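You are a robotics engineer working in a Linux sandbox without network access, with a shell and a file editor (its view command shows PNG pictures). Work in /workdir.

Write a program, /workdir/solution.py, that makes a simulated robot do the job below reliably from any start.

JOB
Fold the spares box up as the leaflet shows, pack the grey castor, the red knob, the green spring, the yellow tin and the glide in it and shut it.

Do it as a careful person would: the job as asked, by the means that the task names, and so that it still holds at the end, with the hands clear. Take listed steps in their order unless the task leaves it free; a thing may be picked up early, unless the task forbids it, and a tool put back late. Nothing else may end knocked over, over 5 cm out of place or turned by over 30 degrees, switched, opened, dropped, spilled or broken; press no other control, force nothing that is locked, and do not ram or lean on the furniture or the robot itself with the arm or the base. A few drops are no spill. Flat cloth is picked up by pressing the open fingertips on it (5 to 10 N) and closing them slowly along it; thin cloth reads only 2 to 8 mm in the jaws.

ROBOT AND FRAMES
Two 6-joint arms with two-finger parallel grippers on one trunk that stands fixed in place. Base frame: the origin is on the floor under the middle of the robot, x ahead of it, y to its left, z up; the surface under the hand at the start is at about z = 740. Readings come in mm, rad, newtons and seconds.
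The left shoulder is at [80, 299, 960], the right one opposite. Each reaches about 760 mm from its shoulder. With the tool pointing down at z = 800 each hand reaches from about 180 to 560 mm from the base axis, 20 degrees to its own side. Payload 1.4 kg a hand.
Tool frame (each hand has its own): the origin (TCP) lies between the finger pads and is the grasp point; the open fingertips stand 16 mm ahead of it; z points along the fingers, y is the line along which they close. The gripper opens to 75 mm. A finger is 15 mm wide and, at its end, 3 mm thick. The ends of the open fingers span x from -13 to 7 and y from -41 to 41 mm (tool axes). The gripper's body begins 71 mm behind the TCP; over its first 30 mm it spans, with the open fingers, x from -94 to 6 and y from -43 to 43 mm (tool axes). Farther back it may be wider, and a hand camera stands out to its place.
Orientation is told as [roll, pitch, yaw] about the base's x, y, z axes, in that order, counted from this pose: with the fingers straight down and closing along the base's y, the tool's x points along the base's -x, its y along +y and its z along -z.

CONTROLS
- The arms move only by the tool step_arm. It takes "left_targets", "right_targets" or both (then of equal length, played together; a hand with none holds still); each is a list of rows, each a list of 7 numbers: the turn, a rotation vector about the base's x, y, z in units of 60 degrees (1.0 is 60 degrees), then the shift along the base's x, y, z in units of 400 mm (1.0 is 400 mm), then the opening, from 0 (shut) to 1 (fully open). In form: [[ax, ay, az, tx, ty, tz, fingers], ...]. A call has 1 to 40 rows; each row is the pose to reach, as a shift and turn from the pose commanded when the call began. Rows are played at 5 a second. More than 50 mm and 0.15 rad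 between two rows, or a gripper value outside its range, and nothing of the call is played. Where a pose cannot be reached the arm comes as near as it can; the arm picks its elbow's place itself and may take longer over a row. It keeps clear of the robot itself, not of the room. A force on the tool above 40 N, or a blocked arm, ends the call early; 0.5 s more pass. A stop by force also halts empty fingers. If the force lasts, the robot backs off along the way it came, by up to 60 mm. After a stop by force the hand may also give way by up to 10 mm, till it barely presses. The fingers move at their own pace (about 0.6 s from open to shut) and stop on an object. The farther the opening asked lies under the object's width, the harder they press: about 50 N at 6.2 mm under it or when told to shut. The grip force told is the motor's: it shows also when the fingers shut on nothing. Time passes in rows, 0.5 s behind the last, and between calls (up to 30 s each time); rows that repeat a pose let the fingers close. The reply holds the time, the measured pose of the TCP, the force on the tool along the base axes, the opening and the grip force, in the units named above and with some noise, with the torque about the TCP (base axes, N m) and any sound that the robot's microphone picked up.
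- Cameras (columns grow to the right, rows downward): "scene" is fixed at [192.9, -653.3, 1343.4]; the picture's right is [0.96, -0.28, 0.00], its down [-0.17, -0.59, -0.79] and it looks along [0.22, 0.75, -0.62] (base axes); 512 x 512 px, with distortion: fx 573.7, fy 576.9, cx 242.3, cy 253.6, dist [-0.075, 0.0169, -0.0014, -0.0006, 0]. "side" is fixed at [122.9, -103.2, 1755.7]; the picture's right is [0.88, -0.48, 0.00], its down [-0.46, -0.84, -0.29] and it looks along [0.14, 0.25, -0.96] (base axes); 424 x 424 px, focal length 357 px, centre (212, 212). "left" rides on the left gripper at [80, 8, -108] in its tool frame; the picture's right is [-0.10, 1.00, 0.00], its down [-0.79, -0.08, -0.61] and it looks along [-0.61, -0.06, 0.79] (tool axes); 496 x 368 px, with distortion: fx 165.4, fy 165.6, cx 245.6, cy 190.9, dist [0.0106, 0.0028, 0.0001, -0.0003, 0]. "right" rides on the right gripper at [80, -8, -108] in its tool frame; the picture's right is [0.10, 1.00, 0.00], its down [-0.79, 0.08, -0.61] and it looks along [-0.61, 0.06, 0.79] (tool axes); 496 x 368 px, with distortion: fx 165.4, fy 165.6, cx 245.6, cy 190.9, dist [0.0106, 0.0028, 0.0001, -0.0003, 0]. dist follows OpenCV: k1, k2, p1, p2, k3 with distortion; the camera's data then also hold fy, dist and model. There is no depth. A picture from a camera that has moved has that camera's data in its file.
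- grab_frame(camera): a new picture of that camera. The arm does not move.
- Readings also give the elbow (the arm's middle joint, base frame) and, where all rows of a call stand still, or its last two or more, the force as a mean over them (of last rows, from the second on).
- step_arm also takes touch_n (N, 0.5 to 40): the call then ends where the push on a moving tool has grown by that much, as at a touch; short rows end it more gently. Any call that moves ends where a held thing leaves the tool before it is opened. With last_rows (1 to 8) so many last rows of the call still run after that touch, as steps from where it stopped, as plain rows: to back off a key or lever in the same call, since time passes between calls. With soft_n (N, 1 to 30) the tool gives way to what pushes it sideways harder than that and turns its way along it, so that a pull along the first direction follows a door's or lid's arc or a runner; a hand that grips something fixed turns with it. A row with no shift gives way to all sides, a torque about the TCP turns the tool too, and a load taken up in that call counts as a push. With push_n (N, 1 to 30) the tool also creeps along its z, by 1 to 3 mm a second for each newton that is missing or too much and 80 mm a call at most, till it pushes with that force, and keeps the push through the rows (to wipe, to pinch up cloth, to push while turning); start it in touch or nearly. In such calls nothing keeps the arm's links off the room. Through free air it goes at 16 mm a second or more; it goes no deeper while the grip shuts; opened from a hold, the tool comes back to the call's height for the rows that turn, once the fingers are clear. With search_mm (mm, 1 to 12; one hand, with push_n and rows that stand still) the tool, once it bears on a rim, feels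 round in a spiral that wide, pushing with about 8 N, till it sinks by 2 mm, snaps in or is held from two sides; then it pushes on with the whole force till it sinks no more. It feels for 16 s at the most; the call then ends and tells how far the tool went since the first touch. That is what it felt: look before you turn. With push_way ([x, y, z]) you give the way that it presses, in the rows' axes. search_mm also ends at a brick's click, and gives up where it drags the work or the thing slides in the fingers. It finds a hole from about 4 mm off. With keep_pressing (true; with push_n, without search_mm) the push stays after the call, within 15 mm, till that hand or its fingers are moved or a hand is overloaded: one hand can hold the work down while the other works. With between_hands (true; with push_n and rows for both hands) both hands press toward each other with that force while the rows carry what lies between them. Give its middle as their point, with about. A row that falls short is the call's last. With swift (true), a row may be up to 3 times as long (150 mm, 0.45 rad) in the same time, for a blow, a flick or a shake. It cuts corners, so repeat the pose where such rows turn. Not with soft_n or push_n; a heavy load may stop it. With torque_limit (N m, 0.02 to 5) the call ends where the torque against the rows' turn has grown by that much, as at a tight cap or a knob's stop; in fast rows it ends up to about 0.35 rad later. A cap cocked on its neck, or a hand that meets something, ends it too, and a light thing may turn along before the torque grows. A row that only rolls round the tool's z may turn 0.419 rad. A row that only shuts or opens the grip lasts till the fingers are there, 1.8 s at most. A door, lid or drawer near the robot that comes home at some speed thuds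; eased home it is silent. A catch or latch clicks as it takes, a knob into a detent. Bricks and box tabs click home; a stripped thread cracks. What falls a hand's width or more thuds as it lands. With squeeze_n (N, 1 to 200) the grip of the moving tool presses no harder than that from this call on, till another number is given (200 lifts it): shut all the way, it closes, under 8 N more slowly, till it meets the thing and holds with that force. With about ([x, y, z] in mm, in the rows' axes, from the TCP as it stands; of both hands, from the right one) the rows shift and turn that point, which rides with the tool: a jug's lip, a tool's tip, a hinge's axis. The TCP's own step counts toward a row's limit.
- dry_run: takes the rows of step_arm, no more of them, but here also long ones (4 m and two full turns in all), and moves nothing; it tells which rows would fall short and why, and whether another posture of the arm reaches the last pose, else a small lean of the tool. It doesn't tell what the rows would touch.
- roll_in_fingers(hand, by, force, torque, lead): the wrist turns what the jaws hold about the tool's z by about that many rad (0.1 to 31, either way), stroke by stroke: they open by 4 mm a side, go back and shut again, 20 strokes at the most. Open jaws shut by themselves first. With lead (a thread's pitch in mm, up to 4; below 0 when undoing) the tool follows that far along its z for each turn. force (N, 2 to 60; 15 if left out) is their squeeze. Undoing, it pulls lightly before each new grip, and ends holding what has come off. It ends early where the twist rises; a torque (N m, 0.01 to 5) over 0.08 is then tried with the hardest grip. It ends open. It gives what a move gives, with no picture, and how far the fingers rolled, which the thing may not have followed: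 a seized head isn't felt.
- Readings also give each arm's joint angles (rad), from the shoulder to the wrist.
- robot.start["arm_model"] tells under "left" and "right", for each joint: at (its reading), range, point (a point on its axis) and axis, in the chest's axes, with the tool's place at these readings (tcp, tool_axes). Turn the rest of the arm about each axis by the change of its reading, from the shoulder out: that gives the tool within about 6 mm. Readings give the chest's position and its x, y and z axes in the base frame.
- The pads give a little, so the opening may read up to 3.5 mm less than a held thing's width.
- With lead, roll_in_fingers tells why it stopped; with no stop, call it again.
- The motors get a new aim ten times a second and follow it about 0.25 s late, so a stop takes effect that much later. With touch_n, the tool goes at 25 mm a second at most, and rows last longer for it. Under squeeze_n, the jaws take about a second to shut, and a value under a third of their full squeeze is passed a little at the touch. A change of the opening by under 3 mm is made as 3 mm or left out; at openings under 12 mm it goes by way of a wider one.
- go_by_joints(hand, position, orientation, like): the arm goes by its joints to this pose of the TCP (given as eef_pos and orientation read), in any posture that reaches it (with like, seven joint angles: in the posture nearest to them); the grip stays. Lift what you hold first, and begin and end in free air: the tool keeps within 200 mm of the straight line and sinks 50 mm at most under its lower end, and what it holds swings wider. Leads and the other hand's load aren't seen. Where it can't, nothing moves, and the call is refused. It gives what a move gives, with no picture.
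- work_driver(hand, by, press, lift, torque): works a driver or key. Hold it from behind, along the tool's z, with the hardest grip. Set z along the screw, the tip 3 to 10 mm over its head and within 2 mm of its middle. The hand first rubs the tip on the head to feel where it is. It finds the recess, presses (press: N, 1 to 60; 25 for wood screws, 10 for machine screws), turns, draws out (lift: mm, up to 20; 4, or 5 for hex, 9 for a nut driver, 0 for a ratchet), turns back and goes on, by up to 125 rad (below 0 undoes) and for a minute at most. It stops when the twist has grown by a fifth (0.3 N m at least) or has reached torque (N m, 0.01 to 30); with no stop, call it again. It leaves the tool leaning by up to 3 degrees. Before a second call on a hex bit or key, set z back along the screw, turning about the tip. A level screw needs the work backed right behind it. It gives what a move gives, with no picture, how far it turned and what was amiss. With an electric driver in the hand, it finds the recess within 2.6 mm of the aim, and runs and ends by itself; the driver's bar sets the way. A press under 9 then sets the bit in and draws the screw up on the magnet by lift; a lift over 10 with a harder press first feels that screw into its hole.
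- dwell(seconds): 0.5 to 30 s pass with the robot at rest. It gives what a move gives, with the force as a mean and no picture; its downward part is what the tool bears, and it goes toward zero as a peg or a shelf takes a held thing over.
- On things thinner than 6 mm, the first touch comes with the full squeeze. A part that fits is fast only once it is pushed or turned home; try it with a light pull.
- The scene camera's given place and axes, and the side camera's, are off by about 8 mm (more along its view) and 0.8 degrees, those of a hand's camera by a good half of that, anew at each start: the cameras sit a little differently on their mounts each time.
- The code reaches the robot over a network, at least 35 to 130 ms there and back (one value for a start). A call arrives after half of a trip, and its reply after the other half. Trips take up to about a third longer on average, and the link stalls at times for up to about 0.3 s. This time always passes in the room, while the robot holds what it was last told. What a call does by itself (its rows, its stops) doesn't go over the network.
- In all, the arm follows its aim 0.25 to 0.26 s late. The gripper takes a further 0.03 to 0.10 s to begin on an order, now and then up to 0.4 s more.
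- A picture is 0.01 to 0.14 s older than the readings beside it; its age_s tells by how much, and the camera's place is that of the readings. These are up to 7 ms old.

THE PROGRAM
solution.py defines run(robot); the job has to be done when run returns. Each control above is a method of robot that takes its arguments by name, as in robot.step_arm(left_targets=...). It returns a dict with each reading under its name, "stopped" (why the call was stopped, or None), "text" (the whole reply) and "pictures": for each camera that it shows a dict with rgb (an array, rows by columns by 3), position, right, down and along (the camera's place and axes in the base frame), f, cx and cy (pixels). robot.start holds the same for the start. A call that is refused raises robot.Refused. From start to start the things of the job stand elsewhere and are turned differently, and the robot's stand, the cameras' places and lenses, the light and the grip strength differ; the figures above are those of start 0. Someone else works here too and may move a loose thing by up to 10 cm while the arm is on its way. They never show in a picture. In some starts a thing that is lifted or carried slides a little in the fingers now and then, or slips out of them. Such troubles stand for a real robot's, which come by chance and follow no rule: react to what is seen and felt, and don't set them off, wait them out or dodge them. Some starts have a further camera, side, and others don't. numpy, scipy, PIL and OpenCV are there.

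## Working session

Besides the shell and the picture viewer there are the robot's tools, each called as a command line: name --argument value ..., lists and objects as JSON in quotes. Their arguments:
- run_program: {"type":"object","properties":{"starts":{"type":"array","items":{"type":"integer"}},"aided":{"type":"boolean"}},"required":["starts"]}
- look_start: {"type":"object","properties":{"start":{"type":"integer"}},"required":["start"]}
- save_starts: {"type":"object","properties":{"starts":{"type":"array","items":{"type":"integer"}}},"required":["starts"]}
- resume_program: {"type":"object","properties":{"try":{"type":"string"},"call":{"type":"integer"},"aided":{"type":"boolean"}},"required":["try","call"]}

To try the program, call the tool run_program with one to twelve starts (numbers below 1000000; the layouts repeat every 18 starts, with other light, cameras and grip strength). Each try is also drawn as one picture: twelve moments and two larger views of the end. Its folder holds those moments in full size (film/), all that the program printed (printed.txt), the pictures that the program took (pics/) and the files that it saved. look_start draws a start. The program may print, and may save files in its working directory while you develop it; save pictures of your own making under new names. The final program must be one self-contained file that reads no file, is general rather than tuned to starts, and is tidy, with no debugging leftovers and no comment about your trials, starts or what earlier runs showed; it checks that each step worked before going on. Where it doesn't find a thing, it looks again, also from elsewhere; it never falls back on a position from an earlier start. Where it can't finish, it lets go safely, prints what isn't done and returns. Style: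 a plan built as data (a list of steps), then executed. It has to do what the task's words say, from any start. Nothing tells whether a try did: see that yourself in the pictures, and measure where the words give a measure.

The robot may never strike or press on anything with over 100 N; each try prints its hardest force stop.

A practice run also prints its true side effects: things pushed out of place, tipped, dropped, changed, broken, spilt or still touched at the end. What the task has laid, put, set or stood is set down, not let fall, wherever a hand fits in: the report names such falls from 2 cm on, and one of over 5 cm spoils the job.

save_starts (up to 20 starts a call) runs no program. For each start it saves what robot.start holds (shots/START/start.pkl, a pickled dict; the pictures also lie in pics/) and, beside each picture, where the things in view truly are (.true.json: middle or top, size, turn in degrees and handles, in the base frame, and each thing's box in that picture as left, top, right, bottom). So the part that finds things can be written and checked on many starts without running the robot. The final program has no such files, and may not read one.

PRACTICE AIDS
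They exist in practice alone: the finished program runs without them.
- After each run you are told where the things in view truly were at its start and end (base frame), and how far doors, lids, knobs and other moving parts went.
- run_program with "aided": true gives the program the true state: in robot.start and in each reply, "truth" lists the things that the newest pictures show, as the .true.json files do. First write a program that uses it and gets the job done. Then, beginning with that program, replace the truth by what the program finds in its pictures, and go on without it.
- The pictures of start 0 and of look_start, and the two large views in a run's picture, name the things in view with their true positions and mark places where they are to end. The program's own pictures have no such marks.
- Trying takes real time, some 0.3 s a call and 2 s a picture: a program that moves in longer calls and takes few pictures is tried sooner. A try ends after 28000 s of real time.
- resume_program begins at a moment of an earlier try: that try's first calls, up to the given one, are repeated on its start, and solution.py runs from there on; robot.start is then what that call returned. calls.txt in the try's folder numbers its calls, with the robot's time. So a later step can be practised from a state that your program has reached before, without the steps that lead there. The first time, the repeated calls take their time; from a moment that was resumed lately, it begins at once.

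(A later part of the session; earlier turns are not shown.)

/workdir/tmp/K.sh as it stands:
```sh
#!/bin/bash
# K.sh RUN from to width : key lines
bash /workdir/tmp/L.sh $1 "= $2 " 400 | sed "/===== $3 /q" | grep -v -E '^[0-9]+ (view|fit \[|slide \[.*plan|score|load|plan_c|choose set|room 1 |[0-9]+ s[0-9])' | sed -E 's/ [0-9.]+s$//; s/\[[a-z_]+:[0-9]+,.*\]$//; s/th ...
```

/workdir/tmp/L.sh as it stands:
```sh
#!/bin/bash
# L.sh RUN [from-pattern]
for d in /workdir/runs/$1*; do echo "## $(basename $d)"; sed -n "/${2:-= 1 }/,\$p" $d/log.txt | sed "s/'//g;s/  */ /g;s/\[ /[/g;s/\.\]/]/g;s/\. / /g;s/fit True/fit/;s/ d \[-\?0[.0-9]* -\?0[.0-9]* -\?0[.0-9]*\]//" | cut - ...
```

```bash
cd /workdir; for s in 54 55 57 58 59 62 64 65 66 68 69 71; do echo "# $s"; sed -n '/===== 0/,/===== 1 /p' runs/068_start$s/log.txt | grep -E 'castor|knob|spring|tin|glide|TROUBLE' | cut -c1-100; done; sed -n '/^723 =====/,/^757/p' runs/068_start54/log.txt | cut -c1-200 | head -40;  sed -n '/^630 =====/,/^665/p' runs/068_start59/log.txt | cut -c1-200 | head -40
```

```text
# 54
36 TROUBLE not found: grey castor ['find_things:25', 'survey:246', 'seek:253']
79 TROUBLE not found: grey castor ['find_things:25', 'survey:246', 'seek:253']
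122 TROUBLE not found: grey castor ['find_things:25', 'survey:246', 'seek:253']
153 grey castor [ 222 -254]/0 true [ 227 -252  760]/5 tilt 90
153 red knob [ 328 -208]/0 true [ 332 -204  756]/-76 tilt 0
153 green spring [ 477 -157]/140 true [ 482 -152  753]/-37 tilt 90
153 yellow tin [367 465]/0 true [367 466 751]/31 tilt 0
153 glide [216 401]/0 true [216 402 760]/55 tilt 0
# 55
24 grey castor [ 230 -303]/0/5 tilt 90
24 red knob [ 335 -370]/0 true [ 333 -369  756]/77 tilt 0
24 green spring [ 433 -294]/120 true [ 431 -293  753]/-51 tilt 90
24 yellow tin [504 384]/0 true [501 383 751]/143 tilt 0
24 glide [444 288]/0 true [441 288 760]/-54 tilt 0
# 57
36 TROUBLE not found: grey castor ['find_things:25', 'survey:246', 'seek:253']
79 grey castor [198 377]/-150/5 tilt 90
79 red knob [ 251 -423]/0 true [ 244 -422  756]/150 tilt 0
79 green spring [ 487 -285]/160 true [ 480 -285  753]/-24 tilt 90
79 yellow tin [274 300]/0 true [268 298 751]/213 tilt 0
79 glide [418 395]/0 true [410 393 760]/197 tilt 0
# 58
24 grey castor [ 282 -301]/0 true [ 277 -302  760]/5 tilt 90
24 red knob [ 267 -222]/0 true [ 263 -222  756]/73 tilt 0
24 green spring [ 611 -134]/70 true [ 606 -134  753]/252 tilt 90
24 yellow tin [495 372]/0 true [490 369 751]/127 tilt 0
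24 glide [672 227]/0 true [667 225 760]/153 tilt 0
# 59
24 grey castor [ 230 -303]/0/5 tilt 90
24 red knob [ 462 -292]/0 true [ 461 -288  756]/119 tilt 0
24 green spring [ 496 -114]/50 true [ 491 -110  753]/232 tilt 90
24 yellow tin [218 361]/0 true [203 360 751]/-32 tilt 0
24 glide [289 313]/0 true [280 314 760]/131 tilt 0
# 62
24 grey castor [ 324 -301]/10 true [ 327 -302  760]/5 tilt 90
24 red knob [ 463 -310]/0 true [ 467 -312  756]/187 tilt 0
24 green spring [ 648 -274]/20 true [ 652 -277  753]/200 tilt 90
24 yellow tin [550 425]/0 true [555 421 751]/-35 tilt 0
24 glide [404 342]/0 true [413 340 760]/105 tilt 0
# 64
36 TROUBLE not found: grey castor ['find_things:25', 'survey:246', 'seek:253']
79 grey castor [198 377]/-150/5 tilt 90
79 red knob [ 488 -359]/0 true [ 483 -357  756]/100 tilt 0
79 green spring [ 425 -430]/30 true [ 420 -428  753]/33 tilt 90
79 yellow tin [325 233]/0 true [321 231 751]/31 tilt 0
79 glide [477 258]/0 true [473 258 760]/-80 tilt 0
# 65
36 grey castor [204 374]/-150 true [ 227 -202  760]/5 tilt 90
36 red knob [ 458 -139]/0 true [ 464 -136  756]/131 tilt 0
36 green spring [ 337 -252]/60 true [ 344 -249  753]/245 tilt 90
36 yellow tin [312 449]/0 true [313 448 751]/77 tilt 0
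36 glide [216 290]/0 true [220 286 760]/99 tilt 0
# 66
24 grey castor [ 276 -353]/10 true [ 277 -352  760]/5 tilt 90
24 red knob [ 591 -403]/0 true [ 593 -403  756]/203 tilt 0
24 green spring [ 310 -456]/130 true [ 312 -456  753]/-47 tilt 90
24 yellow tin [342 323]/0 true [345 323 751]/7 tilt 0
24 glide [543 266]/0 true [546 264 760]/-6 tilt 0
# 68
36 grey castor [ 222 -403]/10/5 tilt 90
36 red knob [ 428 -332]/0 true [ 434 -331  756]/-12 tilt 0
36 green spring [ 312 -380]/70 true [ 317 -380  753]/74 tilt 90
36 yellow tin [530 149]/0 true [531 150 751]/-39 tilt 0
36 glide [436 223]/0 true [439 222 760]/-70 tilt 0
# 69
24 grey castor [ 307 -254]/0 true [ 327 -252  760]/5 tilt 90
24 red knob [ 540 -188]/0 true [ 559 -187  756]/-10 tilt 0
24 green spring [ 456 -322]/120 true [ 476 -321  753]/124 tilt 90
24 yellow tin [578 286]/0 true [597 285 751]/251 tilt 0
24 glide [453 457]/0 true [469 457 760]/63 tilt 0
# 71
36 grey castor [ 277 -353]/0/5 tilt 90
36 red knob [ 384 -389]/0 true [ 384 -390  756]/270 tilt 0
36 green spring [ 576 -248]/10 true [ 577 -247  753]/7 tilt 90
36 yellow tin [253 274]/0 true [255 276 751]/124 tilt 0
36 glide [414 353]/0 true [413 353 760]/73 tilt 0
723 ===== 12 pack the glide t=1609 real=2421
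723 plan_carry glide left [0. 5.] 63 0.2s
725   fit True [725] 0.61 d [ 0.1 -0.1  0. ]
725   score 0.02 0.49
725 TROUBLE the glide is not where it was ['put_in:123', 'pack:405', 'carry:322', 'sight:73', 'sight:312']
732   view right 106 [-80   0 206] 0 2.0s
735   view left 133 [-80  80 206] -45 0.9s
737   fit True [734, 737] 0.85 d [ 0.4 -0.  -0. ]
737 B 403 -16 -7.5 Lbe=91 Lfe=91 Lside=90 Lwing=91 Rbe=89 Rfe=82 Rside=91 Rwing=92 back=40 flap=58 front=89 inner=90 lid=8 top=90
739 T 406 -13 -7.0 back=40 Lbe=88 Lwing=90 Lside=90 lid=9 flap=58 Rwing=90 top=90
751   fit True [742, 743, 746, 747, 750, 751] 0.84 d [ 0.1 -0.6  0. ]
751 plan_carry glide left [20.  5.] 64 0.1s
754   fit True [754] 0.53 d [-0.   0.1 -0. ]
754   score 0.12 0.42
754 TROUBLE the glide is not where it was ['put_in:123', 'pack:405', 'carry:322', 'sight:73', 'sight:312']
761   view right 106 [-80   0 206] 0 0.7s
764   view left 133 [-80  80 206] -45 0.9s
766   fit True [763, 766] 0.84 d [-0.3  0.5 -0.1]
766 B 403 -15 -7.5 Lbe=91 Lfe=91 Lside=90 Lwing=90 Rbe=89 Rfe=83 Rside=91 Rwing=92 back=39 flap=58 front=88 inner=90 lid=9 top=90
768 T 406 -13 -7.0 back=40 Lbe=88 Lwing=90 Lside=90 lid=9 flap=58 Rwing=90 top=90
780   fit True [771, 772, 775, 776, 779, 780] 0.84 d [ 0.3 -0.6  0.1]
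780 plan_carry glide left [0. 5.] 64 0.2s
783   fit True [783] 0.65 d [0.1 0.  0. ]
783   score 0.00 0.49
783 TROUBLE the glide is not where it was ['put_in:123', 'pack:405', 'carry:322', 'sight:73', 'sight:312']
790   view left 133 [-80  80 206] -45 1.1s
793   view right 106 [-80   0 206] 0 0.8s
795   fit True [792, 795] 0.82 d [-0.1  0.5 -0.1]
795 B 403 -15 -7.5 Lbe=91 Lfe=91 Lside=90 Lwing=90 Rbe=89 Rfe=84 Rside=92 Rwing=92 back=39 flap=58 front=89 inner=90 lid=9 top=90
797 T 406 -13 -7.0 front=90 inner=89 Lbe=88 Lwing=90 Lside=90 lid=9 flap=58 top=90
809   fit True [800, 801, 804, 805, 808, 809] 0.83 d [ 0.2 -0.7  0.1]
809 plan_carry glide left [0. 5.] 64 0.3s
812   fit True [812] 0.64 d [0. 0. 0.]
812   score 0.05 0.46
812 TROUBLE the glide is not where it was ['put_in:123', 'pack:405', 'carry:322', 'sight:73', 'sight:312']
819   view left 133 [-80  80 206] -45 0.9s
822   view right 106 [-80   0 206] 0 1.1s
824   fit True [821, 824] 0.84 d [-0.2  0.6 -0.1]
824 B 403 -16 -7.5 Lbe=91 Lfe=91 Lside=89 Lwing=90 Rbe=89 Rfe=85 Rside=92 Rwing=93 back=39 flap=58 front=89 inner=90 lid=9 top=91
826 T 406 -13 -7.0 front=90 inner=89 Lbe=88 Lwing=90 Lside=90 lid=9 flap=58 top=90
630 ===== 11 pack the yellow tin t=1338 real=2118
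630 aside yellow tin
630 plan_carry yellow tin left [340. -10.] 38 0.1s
633   fit True [633] 0.98 d [-0.1 -0.  -0. ]
633   score 0.38 0.38
633 TROUBLE the yellow tin is not where it was ['put_in:123', 'pack:412', 'set_aside:67', 'set_aside:377', 'carry:322']
640   view left 122 [-80  80 206] -45 0.9s
643   view right 104 [-80   0 206] 0 0.7s
645   fit True [642, 645] 0.86 d [ 0.  -0.3  0.1]
645 B 408 -16 -7.5 Lbe=91 Lfe=91 Lside=89 Lwing=92 Rbe=89 Rfe=86 Rside=90 Rwing=88 back=39 flap=57 front=89 inner=90 lid=9 top=90
647 T 401 -15 -7.0 front=90 inner=90 Lbe=88 Lwing=92 Lside=90 lid=9 flap=58 top=89
659   fit True [650, 651, 654, 655, 658, 659] 0.76 d [ 0.1 -0.1  0.1]
659 plan_carry yellow tin left [  0. -10.] 10 0.3s
662   fit True [662] 0.67 d [-0.1 -0.1  0. ]
662   score 0.05 0.22
662 TROUBLE the yellow tin is not where it was ['put_in:123', 'pack:405', 'carry:322', 'sight:73', 'sight:312']
669   view right 104 [-80   0 206] 0 1.1s
672   view left 122 [-80  80 206] -45 0.9s
674   fit True [671, 674] 0.84 d [ 0.   0.1 -0. ]
674 B 408 -16 -7.4 Lbe=91 Lfe=91 Lside=89 Lwing=91 Rbe=89 Rfe=86 Rside=91 Rwing=89 back=39 flap=57 front=89 inner=90 lid=9 top=90
676 T 401 -15 -7.0 back=40 Lbe=88 Lwing=92 Lside=90 lid=9 flap=58 Rwing=87 top=89
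688   fit True [679, 680, 683, 684, 687, 688] 0.75 d [0.1 0.  0.1]
688 plan_carry yellow tin left [  0. -10.] 10 0.3s
691   fit True [691] 0.66 d [-0.1 -0.1  0. ]
691   score 0.06 0.22
691 TROUBLE the yellow tin is not where it was ['put_in:123', 'pack:405', 'carry:322', 'sight:73', 'sight:312']
698   view right 104 [-80   0 206] 0 0.8s
701   view left 122 [-80  80 206] -45 0.9s
703   fit True [700, 703] 0.86 d [-0.2 -0.  -0.1]
703 B 408 -16 -7.4 Lbe=91 Lfe=91 Lside=89 Lwing=90 Rbe=89 Rfe=86 Rside=90 Rwing=88 back=40 flap=57 front=89 inner=90 lid=9 top=90
705 T 401 -15 -7.0 back=40 Lbe=88 Lwing=92 Lside=90 lid=9 flap=58 Rwing=87 top=89
717   fit True [708, 709, 712, 713, 716, 717] 0.75 d [ 0.2 -0.   0.1]
717 plan_carry yellow tin left [  0. -10.] 10 0.3s
720   fit True [720] 0.65 d [-0.  -0.1  0. ]
720   score 0.03 0.24
720 TROUBLE the yellow tin is not where it was ['put_in:123', 'pack:405', 'carry:322', 'sight:73', 'sight:312']
727   view left 122 [-80  80 206] -45 0.9s
730   view right 104 [-80   0 206] 0 0.8s
732   fit True [729, 732] 0.86 d [ 0.3  0.4 -0.1]
732 B 408 -16 -7.4 Lbe=91 Lfe=91 Lside=89 Lwing=91 Rbe=89 Rfe=86 Rside=90 Rwing=89 back=40 flap=57 front=89 inner=90 lid=9 top=90
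```

```bash
cd /workdir; cat tmp/s.py tmp/pp.py tmp/pic.py
```

```text
import sys,glob,cv2,numpy as np
# s.py RUN:s886,v12+RUN2:... width cols  (files by prefix+number)
ims=[]
for spec in sys.argv[1].split('+'):
  run,ids=spec.split(':');d=glob.glob(f'/workdir/runs/{run}*')[0]
  for i in ids.split(','):
    f=glob.glob(f'{d}/{i[0]}{int(i[1:]):03d}.jpg')
    if not f: print('missing',run,i);continue
    im=cv2.imread(f[0]);w=int(sys.argv[2]);im=cv2.resize(im,(w,int(w*368/496)),interpolation=cv2.INTER_AREA)
    cv2.putText(im,run[-2:]+' '+i,(5,18),0,.6,(0,0,255),2);ims.append(im)
c=int(sys.argv[3])
while len(ims)%c: ims.append(0*ims[0])
cv2.imwrite('/workdir/tmp/m.jpg',np.vstack([np.hstack(ims[i:i+c]) for i in range(0,len(ims),c)]))
# pp.py RUN:call,call+RUN2:.. width cols [crop l,t,r,b]
import sys,glob,os,cv2,numpy as np
ims=[]
for spec in sys.argv[1].split('+'):
    run,ids=spec.split(':');d=glob.glob(f'/workdir/runs/{run}*')[0]
    grabs=[int(l.split()[0]) for l in open(d+'/calls.txt') if 'grab_frame' in l]
    fs=sorted(glob.glob(d+'/pics/*.png'),key=lambda f:int(os.path.basename(f).split('_')[0]));fs=[f for f in fs if not os.path.basename(f).startswith('000')]
    grabs=grabs[len(grabs)-len(fs):]
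    for i in ids.split(','):
        k=int(np.argmin([abs(g-int(i)) for g in grabs]));im=cv2.imread(fs[k])
        if len(sys.argv)>4 and 'scene' in fs[k]:
            l,t,r,b=map(int,sys.argv[4].split(','));im=im[t:b,l:r]
        w=int(sys.argv[2]);h=int(w*.75);sc=min(w/im.shape[1],h/im.shape[0]);im=cv2.resize(im,None,fx=sc,fy=sc,interpolation=cv2.INTER_CUBIC)
        o=np.zeros((h,w,3),'u1');o[:im.shape[0],:im.shape[1]]=im[:h,:w]
        cv2.putText(o,run[-2:]+' '+str(grabs[k]),(5,18),0,.6,(0,0,255),2);ims.append(o)
c=int(sys.argv[3])
while len(ims)%c: ims.append(0*ims[0])
cv2.imwrite('/workdir/tmp/m.jpg',np.vstack([np.hstack(ims[i:i+c]) for i in range(0,len(ims),c)]))
import sys;sys.path.insert(0,'/workdir/dev')
from harness import *
import json
from PIL import Image
def picture(run,call):
    d=glob.glob(f'/workdir/runs/{run}*')[0]
    grabs=[int(l.split()[0]) for l in open(d+'/calls.txt') if 'grab_frame' in l]
    fs=sorted(glob.glob(d+'/pics/*.png'),key=lambda f:int(os.path.basename(f).split('_')[0]));fs=[f for f in fs if not os.path.basename(f).startswith('000')]
    assert len(fs)==len(grabs),(len(fs),len(grabs))
    f=fs[grabs.index(call)];p=json.load(open(f[:-3]+'json'));p['rgb']=np.array(Image.open(f))[...,:3];p['cam']=f.split('_')[-1][:-4];return p
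def state(run,call):
    d=glob.glob(f'/workdir/runs/{run}*')[0]
    ns=sorted(int(os.path.basename(f)[5:-4]) for f in glob.glob(d+'/state*.pkl'));n=max([k for k in ns if k<=call and k>0] or [ns[1]])
    J=Dev.resume(None,run,n);J.echo='only';return J
def lens_of(J,run,call):
    p=picture(run,call);arm=[a for a in J.arms if a.name==p['cam']][0]
    lens=Lens(p,J.gains[arm],arm);arm.told=lens.pose@inverse(MOUNT[arm.name]);arm.push=np.zeros(6);lens.bent=arm.bent_joints();lens.pose=J.belief.camera(lens,J.belief.x)
    lens.hide(J.shapes(arm,arm.joints(arm.pose()),75)[0],RADII,SHELF);lens.n=call
    return lens
```

```bash
cd /workdir; python3 tmp/s.py 068_start54:s725,s754+068_start59:s633,s662+068_start57:s577+068_start65:s167 496 3
```

```text
(no output)
```

View /workdir/tmp/m.jpg

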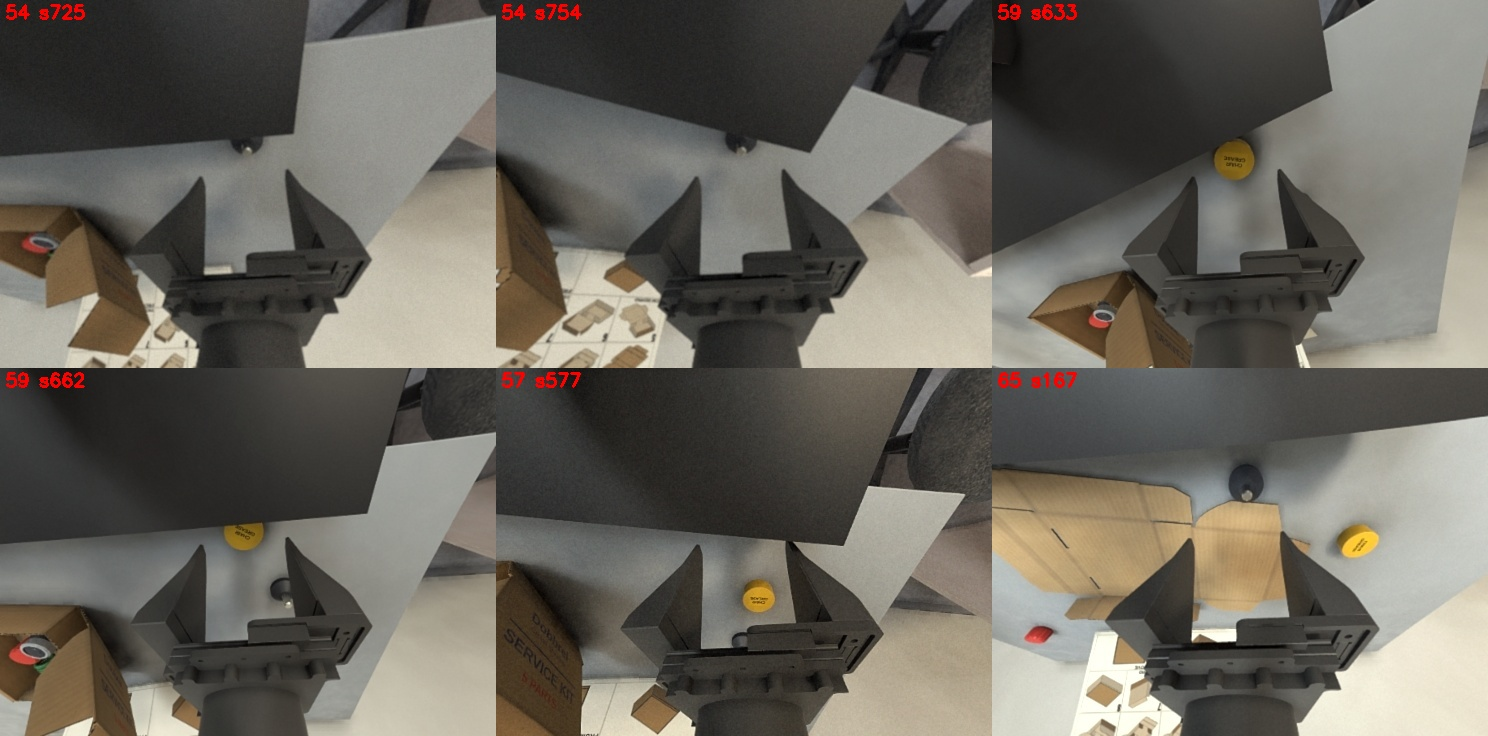

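```bash
cd /workdir; for s in 68 71; do bash tmp/K.sh 068_start$s 1 2 150 | grep -v -E 'sight|down \[' | head -64; done
```

```text
## 068_start68
36 ===== 1 fold the side walls up t=80
36 pick left side 265,21,-162:inf 265,21,-162:1.9
36 choose cracking 0.08 left [0 1 0 47] None
40 touch [-80 0 5] plan [-80 0 3] w74.9 [0 0 -8] F [1 -2 -10] 
41 gripped [-81 1 5] plan [-80 0 3] w69.8 [4 0 -19] F [3 0 -20] 
48 B 263 20 -161.9 Lbe=-2 Lside=21
50 T 266 21 -162.0 Lside=20
50 pick left side 263,20,-162:1.8
50 choose folding_over 1.81 left [-30.6 -30 -12 -20 ] [-5 30 90 0 -28]
53 hold [2 32 8] plan [-5 30 7] w0.0 [0 0 -11] F [-1 -4 -16] 
65 *driven [-119 32 36] plan [-121 31 35] w0.0 [5 0 2] F [8 -2 0] 266 21 -162.0 Lside=72
65 drive 15 -> 70 of 70 9 calls
79 *driven [-60 31 21] plan [-62 31 24] w0.0 [9 -1 -13] F [8 1 -16] 266 21 -162.0 Lbe=-75 Lfe=-75 Lside=160
79 drive 32 -> 153 of 153 14 calls
89 B 264 21 -162.1 Lbe=-36 Lfe=-35 Lside=86
91 T 266 21 -162.0 Lbe=-36 Lside=84
91 aside yellow tin
104 *set [-377 -196 3] plan [-381 -196 3] w45.6 [0 0 -2] F [5 -2 -5] 266 21 -162.0 Lfe=-36 Lside=84 Rside~=2
106 aside glide
118 *set [-244 -304 21] plan [-246 -303 21] w9.8 [0 0 -2] F [1 0 -3] 266 21 -162.0 Lfe=-36 Lside=84
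120 shift [263 20 -162] [405 65 -194]
120 choose dragging 0.65 right [0 0 1 30] None
127 *dragged [-97 2 35] plan [-99 0 34] w2.0 [0 0 0] F [-1 -1 0] 406 64 166.0 Lbe=-36 Lfe=-36 Lside=86
129 room 6 264,21,-162:inf 385,25,-187:6.6*** 385,65,-187:6.0** 365,-15,-180:inf**** 405,65,-194:2.8** 403,64,-194:2.8
129 pick right side 264,21,-162:inf 385,25,-187:6.6*** 385,65,-187:6.0** 365,-15,-180:inf****
129 choose cracking 0.48 left [0 -1 0 37] None
133 touch [80 1 5] plan [80 0 3] w74.8 [0 0 -8] F [2 -1 -14] 
134 gripped [82 0 4] plan [80 0 3] w66.5 [-4 0 -19] F [-7 -1 -20] 
141 B 402 63 -194.0 Lbe=-37 Lfe=-34 Lside=86 Rside=5
143 T 404 65 166.0 Lbe=-36 Lside=84 Rside~=7
143 pick right side 402,63,-194:2.8
143 choose cracking 0.48 left [0 -1 0 37] None
147 touch [81 0 5] plan [80 0 3] w74.6 [0 0 -8] F [1 0 -11] 
148 gripped [82 0 5] plan [80 0 3] w65.2 [-4 0 -19] F [-6 -1 -21] 
155 B 403 63 -194.1 Lbe=-37 Lfe=-34 Lside=86 Rside=9
157 T 405 64 166.0 Lbe=-36 Rside~=11
157 pick right side 403,63,-194:2.5
157 choose folding_over 2.57 left [0 -90 -12 20] [5 30 -90 20 -28]
160 hold [10 34 7] plan [5 30 6] w0.0 [0 0 -11] F [-1 -4 -14] 
168 *driven [111 3 52] plan [142 0 33] w0.0 [-5 0 2] F [2 -2 1] 406 64 166.0 Lbe=-36 Lside=84 Rside=8
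168 drive 6 -> 69 of 69 5 calls
174 *driven [55 -6 20] plan [63 0 26] w0.0 [-5 1 -8] F [-3 -1 -1] 405 64 166.0 Lbe=-36 Lside=84 Rside=8
174 drive 32 -> 153 of 153 6 calls
182 B 402 64 -194.1 Lbe=-37 Lfe=-35 Lside=85 Rbe=-3 Rside=10
184 T 405 64 166.0 Lbe=-36 Lfe=-36 Lside=84 Rside=8
184 pick right side 402,64,-194:2.5
184 choose folding_over 2.57 left [0 -90 -12 20] [5 30 -90 20 -28]
184 route right None
188 hold [10 34 8] plan [5 30 6] w0.0 [0 0 -11] F [1 -1 -14] 
196 *driven [112 4 50] plan [142 0 33] w0.0 [-5 0 2] F [1 1 1] 405 64 166.0 Lbe=-36 Lside=84 Rside=9
196 drive 6 -> 69 of 69 5 calls
202 *driven [53 -7 22] plan [64 0 27] w0.0 [-5 1 -8] F [-2 0 -1] 405 64 166.0 Lbe=-36 Lside=84 Rside=9
202 drive 32 -> 153 of 153 6 calls
210 B 402 64 -194.1 Lbe=-37 Lfe=-36 Lside=85 Rbe=-9 Rside=10
212 T 405 64 166.0 Lbe=-36 Lfe=-35 Lside=84 Rside=9
212 pick right side 402,64,-194:2.5
212 choose folding_over 2.57 left [0 -90 -12 20] [5 30 -90 20 -28]
212 route right None
216 hold [9 34 8] plan [5 30 6] w0.0 [0 0 -11] F [-3 -4 -15] 
224 *driven [112 4 51] plan [142 1 33] w0.0 [-5 0 1] F [-2 0 1] 405 64 166.0 Lbe=-36 Lside=84 Rside=9
224 drive 6 -> 69 of 69 5 calls
230 *driven [53 -5 21] plan [63 0 26] w0.0 [-5 1 -7] F [0 0 -1] 405 64 166.0 Lbe=-36 Lside=84 Rside=9
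230 drive 32 -> 153 of 153 6 calls
## 068_start71
36 ===== 1 fold the side walls up t=80
36 pick right side 384,-124,17:1.9
36 choose cracking 0.05 right [0 1 0 47] None
40 touch [79 1 6] plan [80 0 3] w74.9 [0 0 -8] F [-3 0 -12] 
41 gripped [81 1 6] plan [80 0 3] w65.1 [-4 0 -19] F [-2 1 -21] 
49 B 384 -124 17.1 Rside=24
51 T 383 -124 17.0 Lside~=2
51 pick right side 384,-124,17:1.9
51 choose folding_over 1.88 left [30.6 30 0 -20 ] [5 30 -45 20 28]
54 hold [-2 28 7] plan [5 30 5] w0.0 [0 0 -11] F [3 4 -16] 
66 *driven [124 29 32] plan [124 29 32] w0.0 [-5 0 2] F [-3 -3 1] 383 -124 17.0 Rside=69
66 drive 19 -> 70 of 70 8 calls
83 *driven [64 26 25] plan [64 28 25] w0.0 [-6 1 -10] F [-3 -5 -13] 383 -124 17.0 Rbe=-37 Rfe=-37 Rside=149
83 drive 32 -> 150 of 153 17 calls
92 B 383 -124 17.1 Rbe=-16 Rfe=-16 Rside=86
94 T 383 -124 17.0
94 room 5 383,-124,17:3.8 383,-124,17:3.8* 405,-15,0:4.9* 405,-15,7:4.6** 405,-55,0:4.6
94 pick left side 383,-124,17:3.8 383,-124,17:3.8* 405,-15,0:4.9* 405,-15,7:4.6**
94 choose cracking 0.67 right [30.6 -1 0 47 ] None
97 touch [-81 -31 5] plan [-80 -31 3] w74.5 [0 0 -8] F [1 2 -17] 
98 gripped [-82 -29 5] plan [-80 -31 3] w66.8 [4 0 -19] F [5 0 -24] 
105 B 381 -124 17.0 Lside=11 Rbe=-16 Rfe=-16 Rside=86
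107 T 383 -125 17.0 Lside~=13 Rbe=-16 Rside=85
107 room 4 381,-124,17:3.7 381,-124,17:3.7* 405,-15,0:4.5* 405,-15,7:4.3**
107 pick left side 381,-124,17:3.7 381,-124,17:3.7* 405,-15,0:4.5* 405,-15,7:4.3**
107 choose folding_over 3.8 right [30.6 60 0 -20 ] [-5 62 0 0 0]
110 hold [-9 66 4] plan [-5 62 3] w0.0 [0 0 -11] F [0 1 -14] 
118 *driven [-113 -40 41] plan [-144 -33 31] w0.0 [6 0 2] F [1 1 2] 382 -125 17.0 Lside=13 Rbe=-16 Rside=85
118 drive 6 -> 69 of 69 5 calls
124 *driven [-48 -32 27] plan [-64 -30 28] w0.0 [5 2 -7] F [1 1 0] 382 -125 17.0 Lside=12 Rbe=-16 Rside=85
124 drive 32 -> 153 of 153 6 calls
132 B 381 -124 17.1 Lbe=-3 Lside=14 Rbe=-17 Rfe=-16 Rside=86
134 T 382 -125 17.0 Lside=12 Rbe=-16 Rfe=-16 Rside=85
134 room 3 381,-124,17:3.6 381,-124,17:3.6* 405,-15,0:4.5*
134 pick left side 381,-124,17:3.6 381,-124,17:3.6* 405,-15,0:4.5*
134 choose folding_over 3.59 right [30.6 60 0 -20 ] [-5 62 0 0 0]
134 route left None
138 hold [-10 66 4] plan [-5 62 3] w0.0 [0 0 -11] F [-1 -1 -14] 
146 *driven [-112 -37 42] plan [-134 -34 34] w0.0 [4 0 1] F [1 0 3] 382 -125 17.0 Lside=13 Rbe=-16 Rside=85
146 drive 7 -> 69 of 69 5 calls
153 *driven [-53 -33 16] plan [-61 -31 23] w0.0 [4 1 -9] F [4 0 -2] 382 -125 17.0 Lside=11 Rbe=-16 Rside=85
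153 drive 32 -> 153 of 153 7 calls
161 B 382 -124 17.2 Lbe=-9 Lfe=-4 Lside=19 Rbe=-17 Rfe=-16 Rside=87
163 T 382 -125 17.0 Lside=11 Rbe=-16 Rside=85
163 pick left side 382,-124,17:3.4
163 choose folding_over 3.45 right [30.6 60 0 -20 ] [-5 62 0 0 0]
163 route left None
167 hold [-9 66 4] plan [-5 62 3] w0.0 [0 0 -11] F [-2 3 -14] 
175 *driven [-114 -37 38] plan [-137 -33 30] w0.0 [4 0 1] F [0 0 2] 382 -125 17.0 Lside=11 Rbe=-16 Rside=85
175 drive 11 -> 70 of 70 5 calls
182 *driven [-59 -32 14] plan [-62 -31 23] w0.0 [4 2 -9] F [4 1 -2] 382 -125 17.0 Lside=11 Rbe=-16 Rside=85
182 drive 32 -> 152 of 152 7 calls
190 B 381 -124 17.2 Lbe=-4 Lfe=-3 Lside=19 Rbe=-17 Rfe=-16 Rside=86
192 T 382 -125 17.0 Lside=11 Rbe=-16 Rfe=-16 Rside=85
192 pick left side 381,-124,17:3.5
192 choose folding_over 3.47 right [30.6 60 0 -20 ] [-5 62 0 0 0]
192 route left None
196 hold [-9 66 4] plan [-5 62 3] w0.0 [0 0 -11] F [0 -2 -14] 
204 *driven [-112 -35 39] plan [-135 -31 30] w0.0 [4 0 1] F [1 -1 3] 382 -125 17.0 Lside=12 Rbe=-16 Rside=85
204 drive 11 -> 70 of 70 5 calls
210 *driven [-51 -31 30] plan [-66 -31 30] w0.0 [5 2 -6] F [4 -1 -2] 382 -125 17.0 Lside=12 Rbe=-16 Rside=85
210 drive 32 -> 152 of 152 6 calls
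218 B 381 -124 17.2 Lbe=-2 Lside=14 Rbe=-17 Rfe=-16 Rside=86
```

```bash
cd /workdir; for s in 69; do bash tmp/K.sh 068_start$s 1 2 150 | grep -v -E 'sight|down \[' | head -70; done
```

```text
## 068_start69
24 ===== 1 fold the side walls up t=48
24 room 7 392,18,-3:4.0 392,18,-3:4.0* 405,-15,0:5.1** 405,25,0:4.9* 405,-15,7:3.8** 405,25,-7:4.2*
24 pick right side 392,18,-3:4.0 392,18,-3:4.0* 405,-15,0:5.1** 405,-15,-7:3.7*
24 choose cracking 0.45 left [0 -1 0 47] None
27 fit False [27] 0.06
27 TROUBLE the box is not where it was 
28 !! stopped in row 4 (left hand): the force on the tool passed its limit at 40 N (the readings (left, array([-11, 6, -7]), [0.5, 1.3, 0.0, 0.56, 1.1
28 TROUBLE again a move was cut short: stopped in row 4 (left hand): the force on the tool passed its limit at 40 N (the readings are from after the s
28 room 7 392,18,-3:4.0 392,18,-3:4.0* 405,-15,0:5.1** 405,25,0:4.9* 405,-15,7:3.8** 405,25,-7:4.2*
28 pick right side 392,18,-3:4.0 392,18,-3:4.0* 405,-15,0:5.1** 405,-15,-7:3.6*
28 choose cracking 0.45 left [0 -1 0 47] None
31 !! stopped in row 3 (left hand): the force on the tool passed its limit at 40 N (the readings (left, array([10, -5, -2]), [0.5, 1.25, 0.0, 0.53, 1.
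31 TROUBLE a move was cut short: stopped in row 3 (left hand): the force on the t 
43 B 394 18 -3.1 
45 T 410 18 -3.0
45 room 8 394,18,-3:4.0 394,18,-3:4.0* 405,-15,0:5.1** 405,-15,7:3.8** 405,25,-7:4.2* 405,-55,0:4.8**
45 pick right side 394,18,-3:4.0 394,18,-3:4.0* 405,-15,0:5.1** 405,-15,-7:3.7*
45 choose cracking 0.43 left [0 -1 0 47] None
47 fit False [47] 0.05
47 TROUBLE the box is not where it was 
48 !! stopped in row 4 (left hand): the force on the tool passed its limit at 40 N (the readings (left, array([-1, 0, -2]), [0.49, 1.21, 0.0, 0.54, 1.
48 TROUBLE again a move was cut short: stopped in row 4 (left hand): the force on the tool passed its limit at 40 N (the readings are from after the s
48 room 8 394,18,-3:4.0 394,18,-3:4.0* 405,-15,0:5.1** 405,-15,7:3.8** 405,25,-7:4.2* 405,-55,0:4.8**
48 pick right side 394,18,-3:4.0 394,18,-3:4.0* 405,-15,0:5.1** 405,-15,-7:3.7*
48 choose cracking 0.43 left [0 -1 0 47] None
51 !! stopped in row 3 (left hand): the force on the tool passed its limit at 40 N (the readings (left, array([4, -1, -1]), [0.5, 1.3, 0.0, 0.51, 1.21
51 TROUBLE a move was cut short: stopped in row 3 (left hand): the force on the t 
52 !! stopped in row 2 (left hand): the force on the tool passed its limit at 40 N (the readings (left, array([8, -5, -2]), [0.5, 1.3, 0.0, 0.55, 1.18
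52 TROUBLE again a move was cut short: stopped in row 2 (left hand): the force on the tool passed its limit at 40 N (the readings are from after the s
52 aside yellow tin
58 fit False [58] 0.14
58 room 7 404,11,-3:4.5 404,11,-3:4.5* 405,-15,0:4.6** 405,25,0:4.5* 405,-15,7:3.6** 405,25,-7:3.2*
58 TROUBLE the yellow tin is not where it was 
70 B 393 19 -3.1 
72 T 410 18 -3.0
82 !! None [left hand out of reach, approached as far as the arm can: row 14 (row 14: joint 4 at its end (1 is at the shoulder); short by 6.0 mm and 0
83 !! None [left hand out of reach, approached as far as the arm can: row 1 (row 1: joint 4 at its end (1 is at the shoulder); short by 15.0 mm and 0.
84 !! None [left hand out of reach, approached as far as the arm can: row 1 (row 1: joint 4 at its end (1 is at the shoulder); short by 10.0 mm and 0.
85 !! None [left hand out of reach, approached as far as the arm can: row 1 (row 1: joint 4 at its end (1 is at the shoulder); short by 6.0 mm and 0.0
86 !! None [left hand out of reach, approached as far as the arm can: row 1 (row 1: joint 4 at its end (1 is at the shoulder); short by 14.0 mm and 0.
86 TROUBLE again a move was cut short: out of reach 
86 room 8 393,19,-3:4.0 393,19,-3:3.9* 405,-15,0:5.0** 405,-15,7:3.6** 405,25,-7:4.1* 405,-55,0:4.7**
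86 pick right side 393,19,-3:4.0 393,19,-3:3.9* 405,-15,0:5.0** 405,-15,-7:3.5*
86 choose cracking 0.43 left [0 -1 0 47] None
88 !! None [left hand out of reach, approached as far as the arm can: row 1 (row 1: joint 4 at its end (1 is at the shoulder); short by 33.0 mm and 0.
89 !! None [left hand out of reach, approached as far as the arm can: row 1 (row 1: joint 4 at its end (1 is at the shoulder); short by 29.0 mm and 0.
90 !! None [left hand out of reach, approached as far as the arm can: row 1 (row 1: joint 4 at its end (1 is at the shoulder); short by 27.0 mm and 0.
90 TROUBLE a move was cut short: out of reach 
91 !! None [left hand out of reach, approached as far as the arm can: row 1 (row 1: joint 4 at its end (1 is at the shoulder); short by 31.0 mm and 0.
92 !! None [left hand out of reach, approached as far as the arm can: row 1 (row 1: joint 4 at its end (1 is at the shoulder); short by 30.0 mm and 0.
93 !! None [left hand out of reach, approached as far as the arm can: row 1 (row 1: joint 4 at its end (1 is at the shoulder); short by 28.0 mm and 0.
93 TROUBLE again a move was cut short: out of reach 
93 room 7 393,19,-3:3.9 393,19,-3:3.9* 405,-15,0:5.0** 405,25,0:4.7* 405,-15,7:3.7** 405,25,-7:4.1*
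93 pick right side 393,19,-3:3.9 393,19,-3:3.9* 405,-15,0:5.0** 405,-15,-7:3.5*
93 choose cracking 0.44 left [0 -1 0 47] None
94 !! None [left hand out of reach, approached as far as the arm can: row 1 (row 1: joint 4 at its end (1 is at the shoulder); short by 30.0 mm and 0.
95 !! None [left hand out of reach, approached as far as the arm can: row 1 (row 1: joint 4 at its end (1 is at the shoulder); short by 24.0 mm and 0.
96 !! None [left hand out of reach, approached as far as the arm can: row 1 (row 1: joint 4 at its end (1 is at the shoulder); short by 20.0 mm and 0.
96 TROUBLE a move was cut short: out of reach 
97 !! None [left hand out of reach, approached as far as the arm can: row 1 (row 1: joint 4 at its end (1 is at the shoulder); short by 31.0 mm and 0.
98 !! None [left hand out of reach, approached as far as the arm can: row 1 (row 1: joint 4 at its end (1 is at the shoulder); short by 33.0 mm and 0.
99 !! None [left hand out of reach, approached as far as the arm can: row 1 (row 1: joint 4 at its end (1 is at the shoulder); short by 31.0 mm and 0.
99 TROUBLE again a move was cut short: out of reach 
99 room 7 393,19,-3:3.9 393,19,-3:3.9* 405,-15,0:5.0** 405,25,0:4.7* 405,-15,7:3.7** 405,25,-7:4.1*
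99 pick right side 393,19,-3:3.9 393,19,-3:3.9* 405,-15,0:5.0** 405,-15,-7:3.5*
99 choose cracking 0.44 left [0 -1 0 47] None
100 !! stopped in row 2 (left hand): the force on the tool passed its limit at 40 N (the readings (left, array([-28, 9, -12]), [0.32, 1.01, 0.0, 0.54,
100 TROUBLE a move was cut short: stopped in row 2 (left hand): the force on the t 
101 !! stopped in row 1 (left hand): the force on the tool passed its limit at 40 N (the readings (left, array([7, -3, 2]), [0.32, 1.06, 0.0, 0.53, 1.
```

```bash
cd /workdir; sed -n '/^94 pick/,/^134 pick/p' runs/068_start71/log.txt | cut -c1-160; sed -n '/^157 pick/,/^174/p' runs/068_start68/log.txt | cut -c1-160; python3 tmp/s.py 068_start69:v027,v047,v024+068_start71:v097,v110,v113 496 3
```

```text
94 pick left side 383,-124,17:3.8 383,-124,17:3.8* 405,-15,0:4.9* 405,-15,7:4.6** 8s
94 choose cracking 0.67 right [30.6 -1.   0.  47. ] None 0.2s
96   fit True [96] 0.98 d [ 0.  -0.1 -0. ]
97 touch [-81 -31   5] plan [-80 -31   3] w74.5 [ 0  0 -8] F [  1   2 -17] 
98 gripped [-82 -29   5] plan [-80 -31   3] w66.8 [  4   0 -19] F [  5   0 -24] 
100   view right 168 [  80 -160  136] 45 1.2s
103   view left 141 [ 80 240 136] -45 2.3s
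105   fit True [102, 105] 0.95 d [-2.1 -0.  -0.1]
105 B 381 -124 17.0 Lside=11 Rbe=-16 Rfe=-16 Rside=86
107 T 383 -125 17.0 Lside~=13 Rbe=-16 Rside=85
107 room 4 381,-124,17:3.7 381,-124,17:3.7* 405,-15,0:4.5* 405,-15,7:4.3** 5s
107 pick left side 381,-124,17:3.7 381,-124,17:3.7* 405,-15,0:4.5* 405,-15,7:4.3** 6s
107 choose folding_over 3.8 right [ 30.6  60.    0.  -20. ] [-5. 62.  0.  0.  0.] 0.4s
109   fit True [109] 0.97 d [ 0.1 -0.1  0. ]
110 hold [-9 66  4] plan [-5 62  3] w0.0 [  0   0 -11] F [  0   1 -14] 
113   fit True [113] 0.96 d [1.9 0.1 0.1]
114    10 s1.0 [-156.  -31.    3.] [-166  -30    4] plan [-156  -31    0] w0.0 [0 0 0] F [  5   6 -12] 
115    28 s1.0 [-151.  -31.   19.] [-152  -33   19] plan [-160  -30   17] w0.0 [5 0 2] F [1 0 4] 
116    69 s0.9 [-124.  -31.   44.] [-113  -40   41] plan [-144  -33   31] w0.0 [6 0 2] F [1 1 2] 
118 *driven [-113  -40   41] plan [-144  -33   31] w0.0 [6 0 2] F [1 1 2] 382 -125 17.0 Lside=13 Rbe=-16 Rside=85
118   drive 6 -> 69 of 69 5 calls
119    51 s1.0 [-138.  -31.   30.] [-131  -35   22] plan [-150  -31   16] w0.0 [3 0 1] F [ 1  0 -1] 
120    108 s1.0 [-90. -31.  43.] [-91 -40  41] plan [-121  -34   31] w0.0 [5 0 2] F [ 2 -1  0] 
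121    132 s0.4 [-73. -31.  35.] [-68 -28  43] plan [-79 -31  39] w0.0 [ 3  2 -2] F [ 2  0 -2] 
122    153 s0.4 [-61. -31.  23.] [-48 -32  27] plan [-64 -30  28] w0.0 [ 5  2 -7] F [1 1 0] 
124 *driven [-48 -32  27] plan [-64 -30  28] w0.0 [ 5  2 -7] F [1 1 0] 382 -125 17.0 Lside=12 Rbe=-16 Rside=85
124   drive 32 -> 153 of 153 6 calls
127   view left 141 [  0  80 136] 0 1.8s
130   view right 168 [  0   0 206] 0 1.1s
132   fit True [129, 132] 0.97 d [-1.6 -0.6  0. ]
132 B 381 -124 17.1 Lbe=-3 Lside=14 Rbe=-17 Rfe=-16 Rside=86
134 T 382 -125 17.0 Lside=12 Rbe=-16 Rfe=-16 Rside=85
134 room 3 381,-124,17:3.6 381,-124,17:3.6* 405,-15,0:4.5* 3s
134 pick left side 381,-124,17:3.6 381,-124,17:3.6* 405,-15,0:4.5* 4s
157 pick right side 403,63,-194:2.5 2s
157 choose folding_over 2.57 left [  0. -90. -12.  20.] [  5.  30. -90.  20. -28.] 1.4s
159   fit True [159] 0.90 d [-0.1 -0.1 -0. ]
160 hold [10 34  7] plan [ 5 30  6] w0.0 [  0   0 -11] F [ -1  -4 -14] 
163   fit True [163] 0.96 d [ 2.5 -1.7  0.1]
164    11 s1.0 [154.   0.   3.] [164   0   4] plan [155   0  -1] w0.0 [0 0 0] F [ -7   7 -15] 
165    31 s1.0 [148.   0.  20.] [151   0  22] plan [158   0  17] w0.0 [-7  0  2] F [-2  1  5] 
166    69 s0.8 [122.  -0.  43.] [111   3  52] plan [142   0  33] w0.0 [-5  0  2] F [ 2 -2  1] 
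168 *driven [111   3  52] plan [142   0  33] w0.0 [-5  0  2] F [ 2 -2  1] 406 64 166.0 Lbe=-36 Lside=84 Rside=8
168   drive 6 -> 69 of 69 5 calls
169    57 s1.0 [131.   0.  32.] [125   1  24] plan [146   0  15] w0.0 [-3  0  1] F [-2 -1 -1] 
170    114 s1.0 [85. -0. 41.] [83  2 48] plan [114   1  32] w0.0 [-5  0  2] F [0 0 2] 
171    138 s0.4 [70.  0. 33.] [66 -2 38] plan [75  0 37] w0.0 [-3  1 -3] F [-4  0 -2] 
172    153 s0.4 [62.  0. 25.] [55 -6 20] plan [63  0 26] w0.0 [-5  1 -8] F [-3 -1 -1] 
174 *driven [55 -6 20] plan [63  0 26] w0.0 [-5  1 -8] F [-3 -1 -1] 405 64 166.0 Lbe=-36 Lside=84 Rside=8
missing 068_start71 v097
missing 068_start71 v110
```

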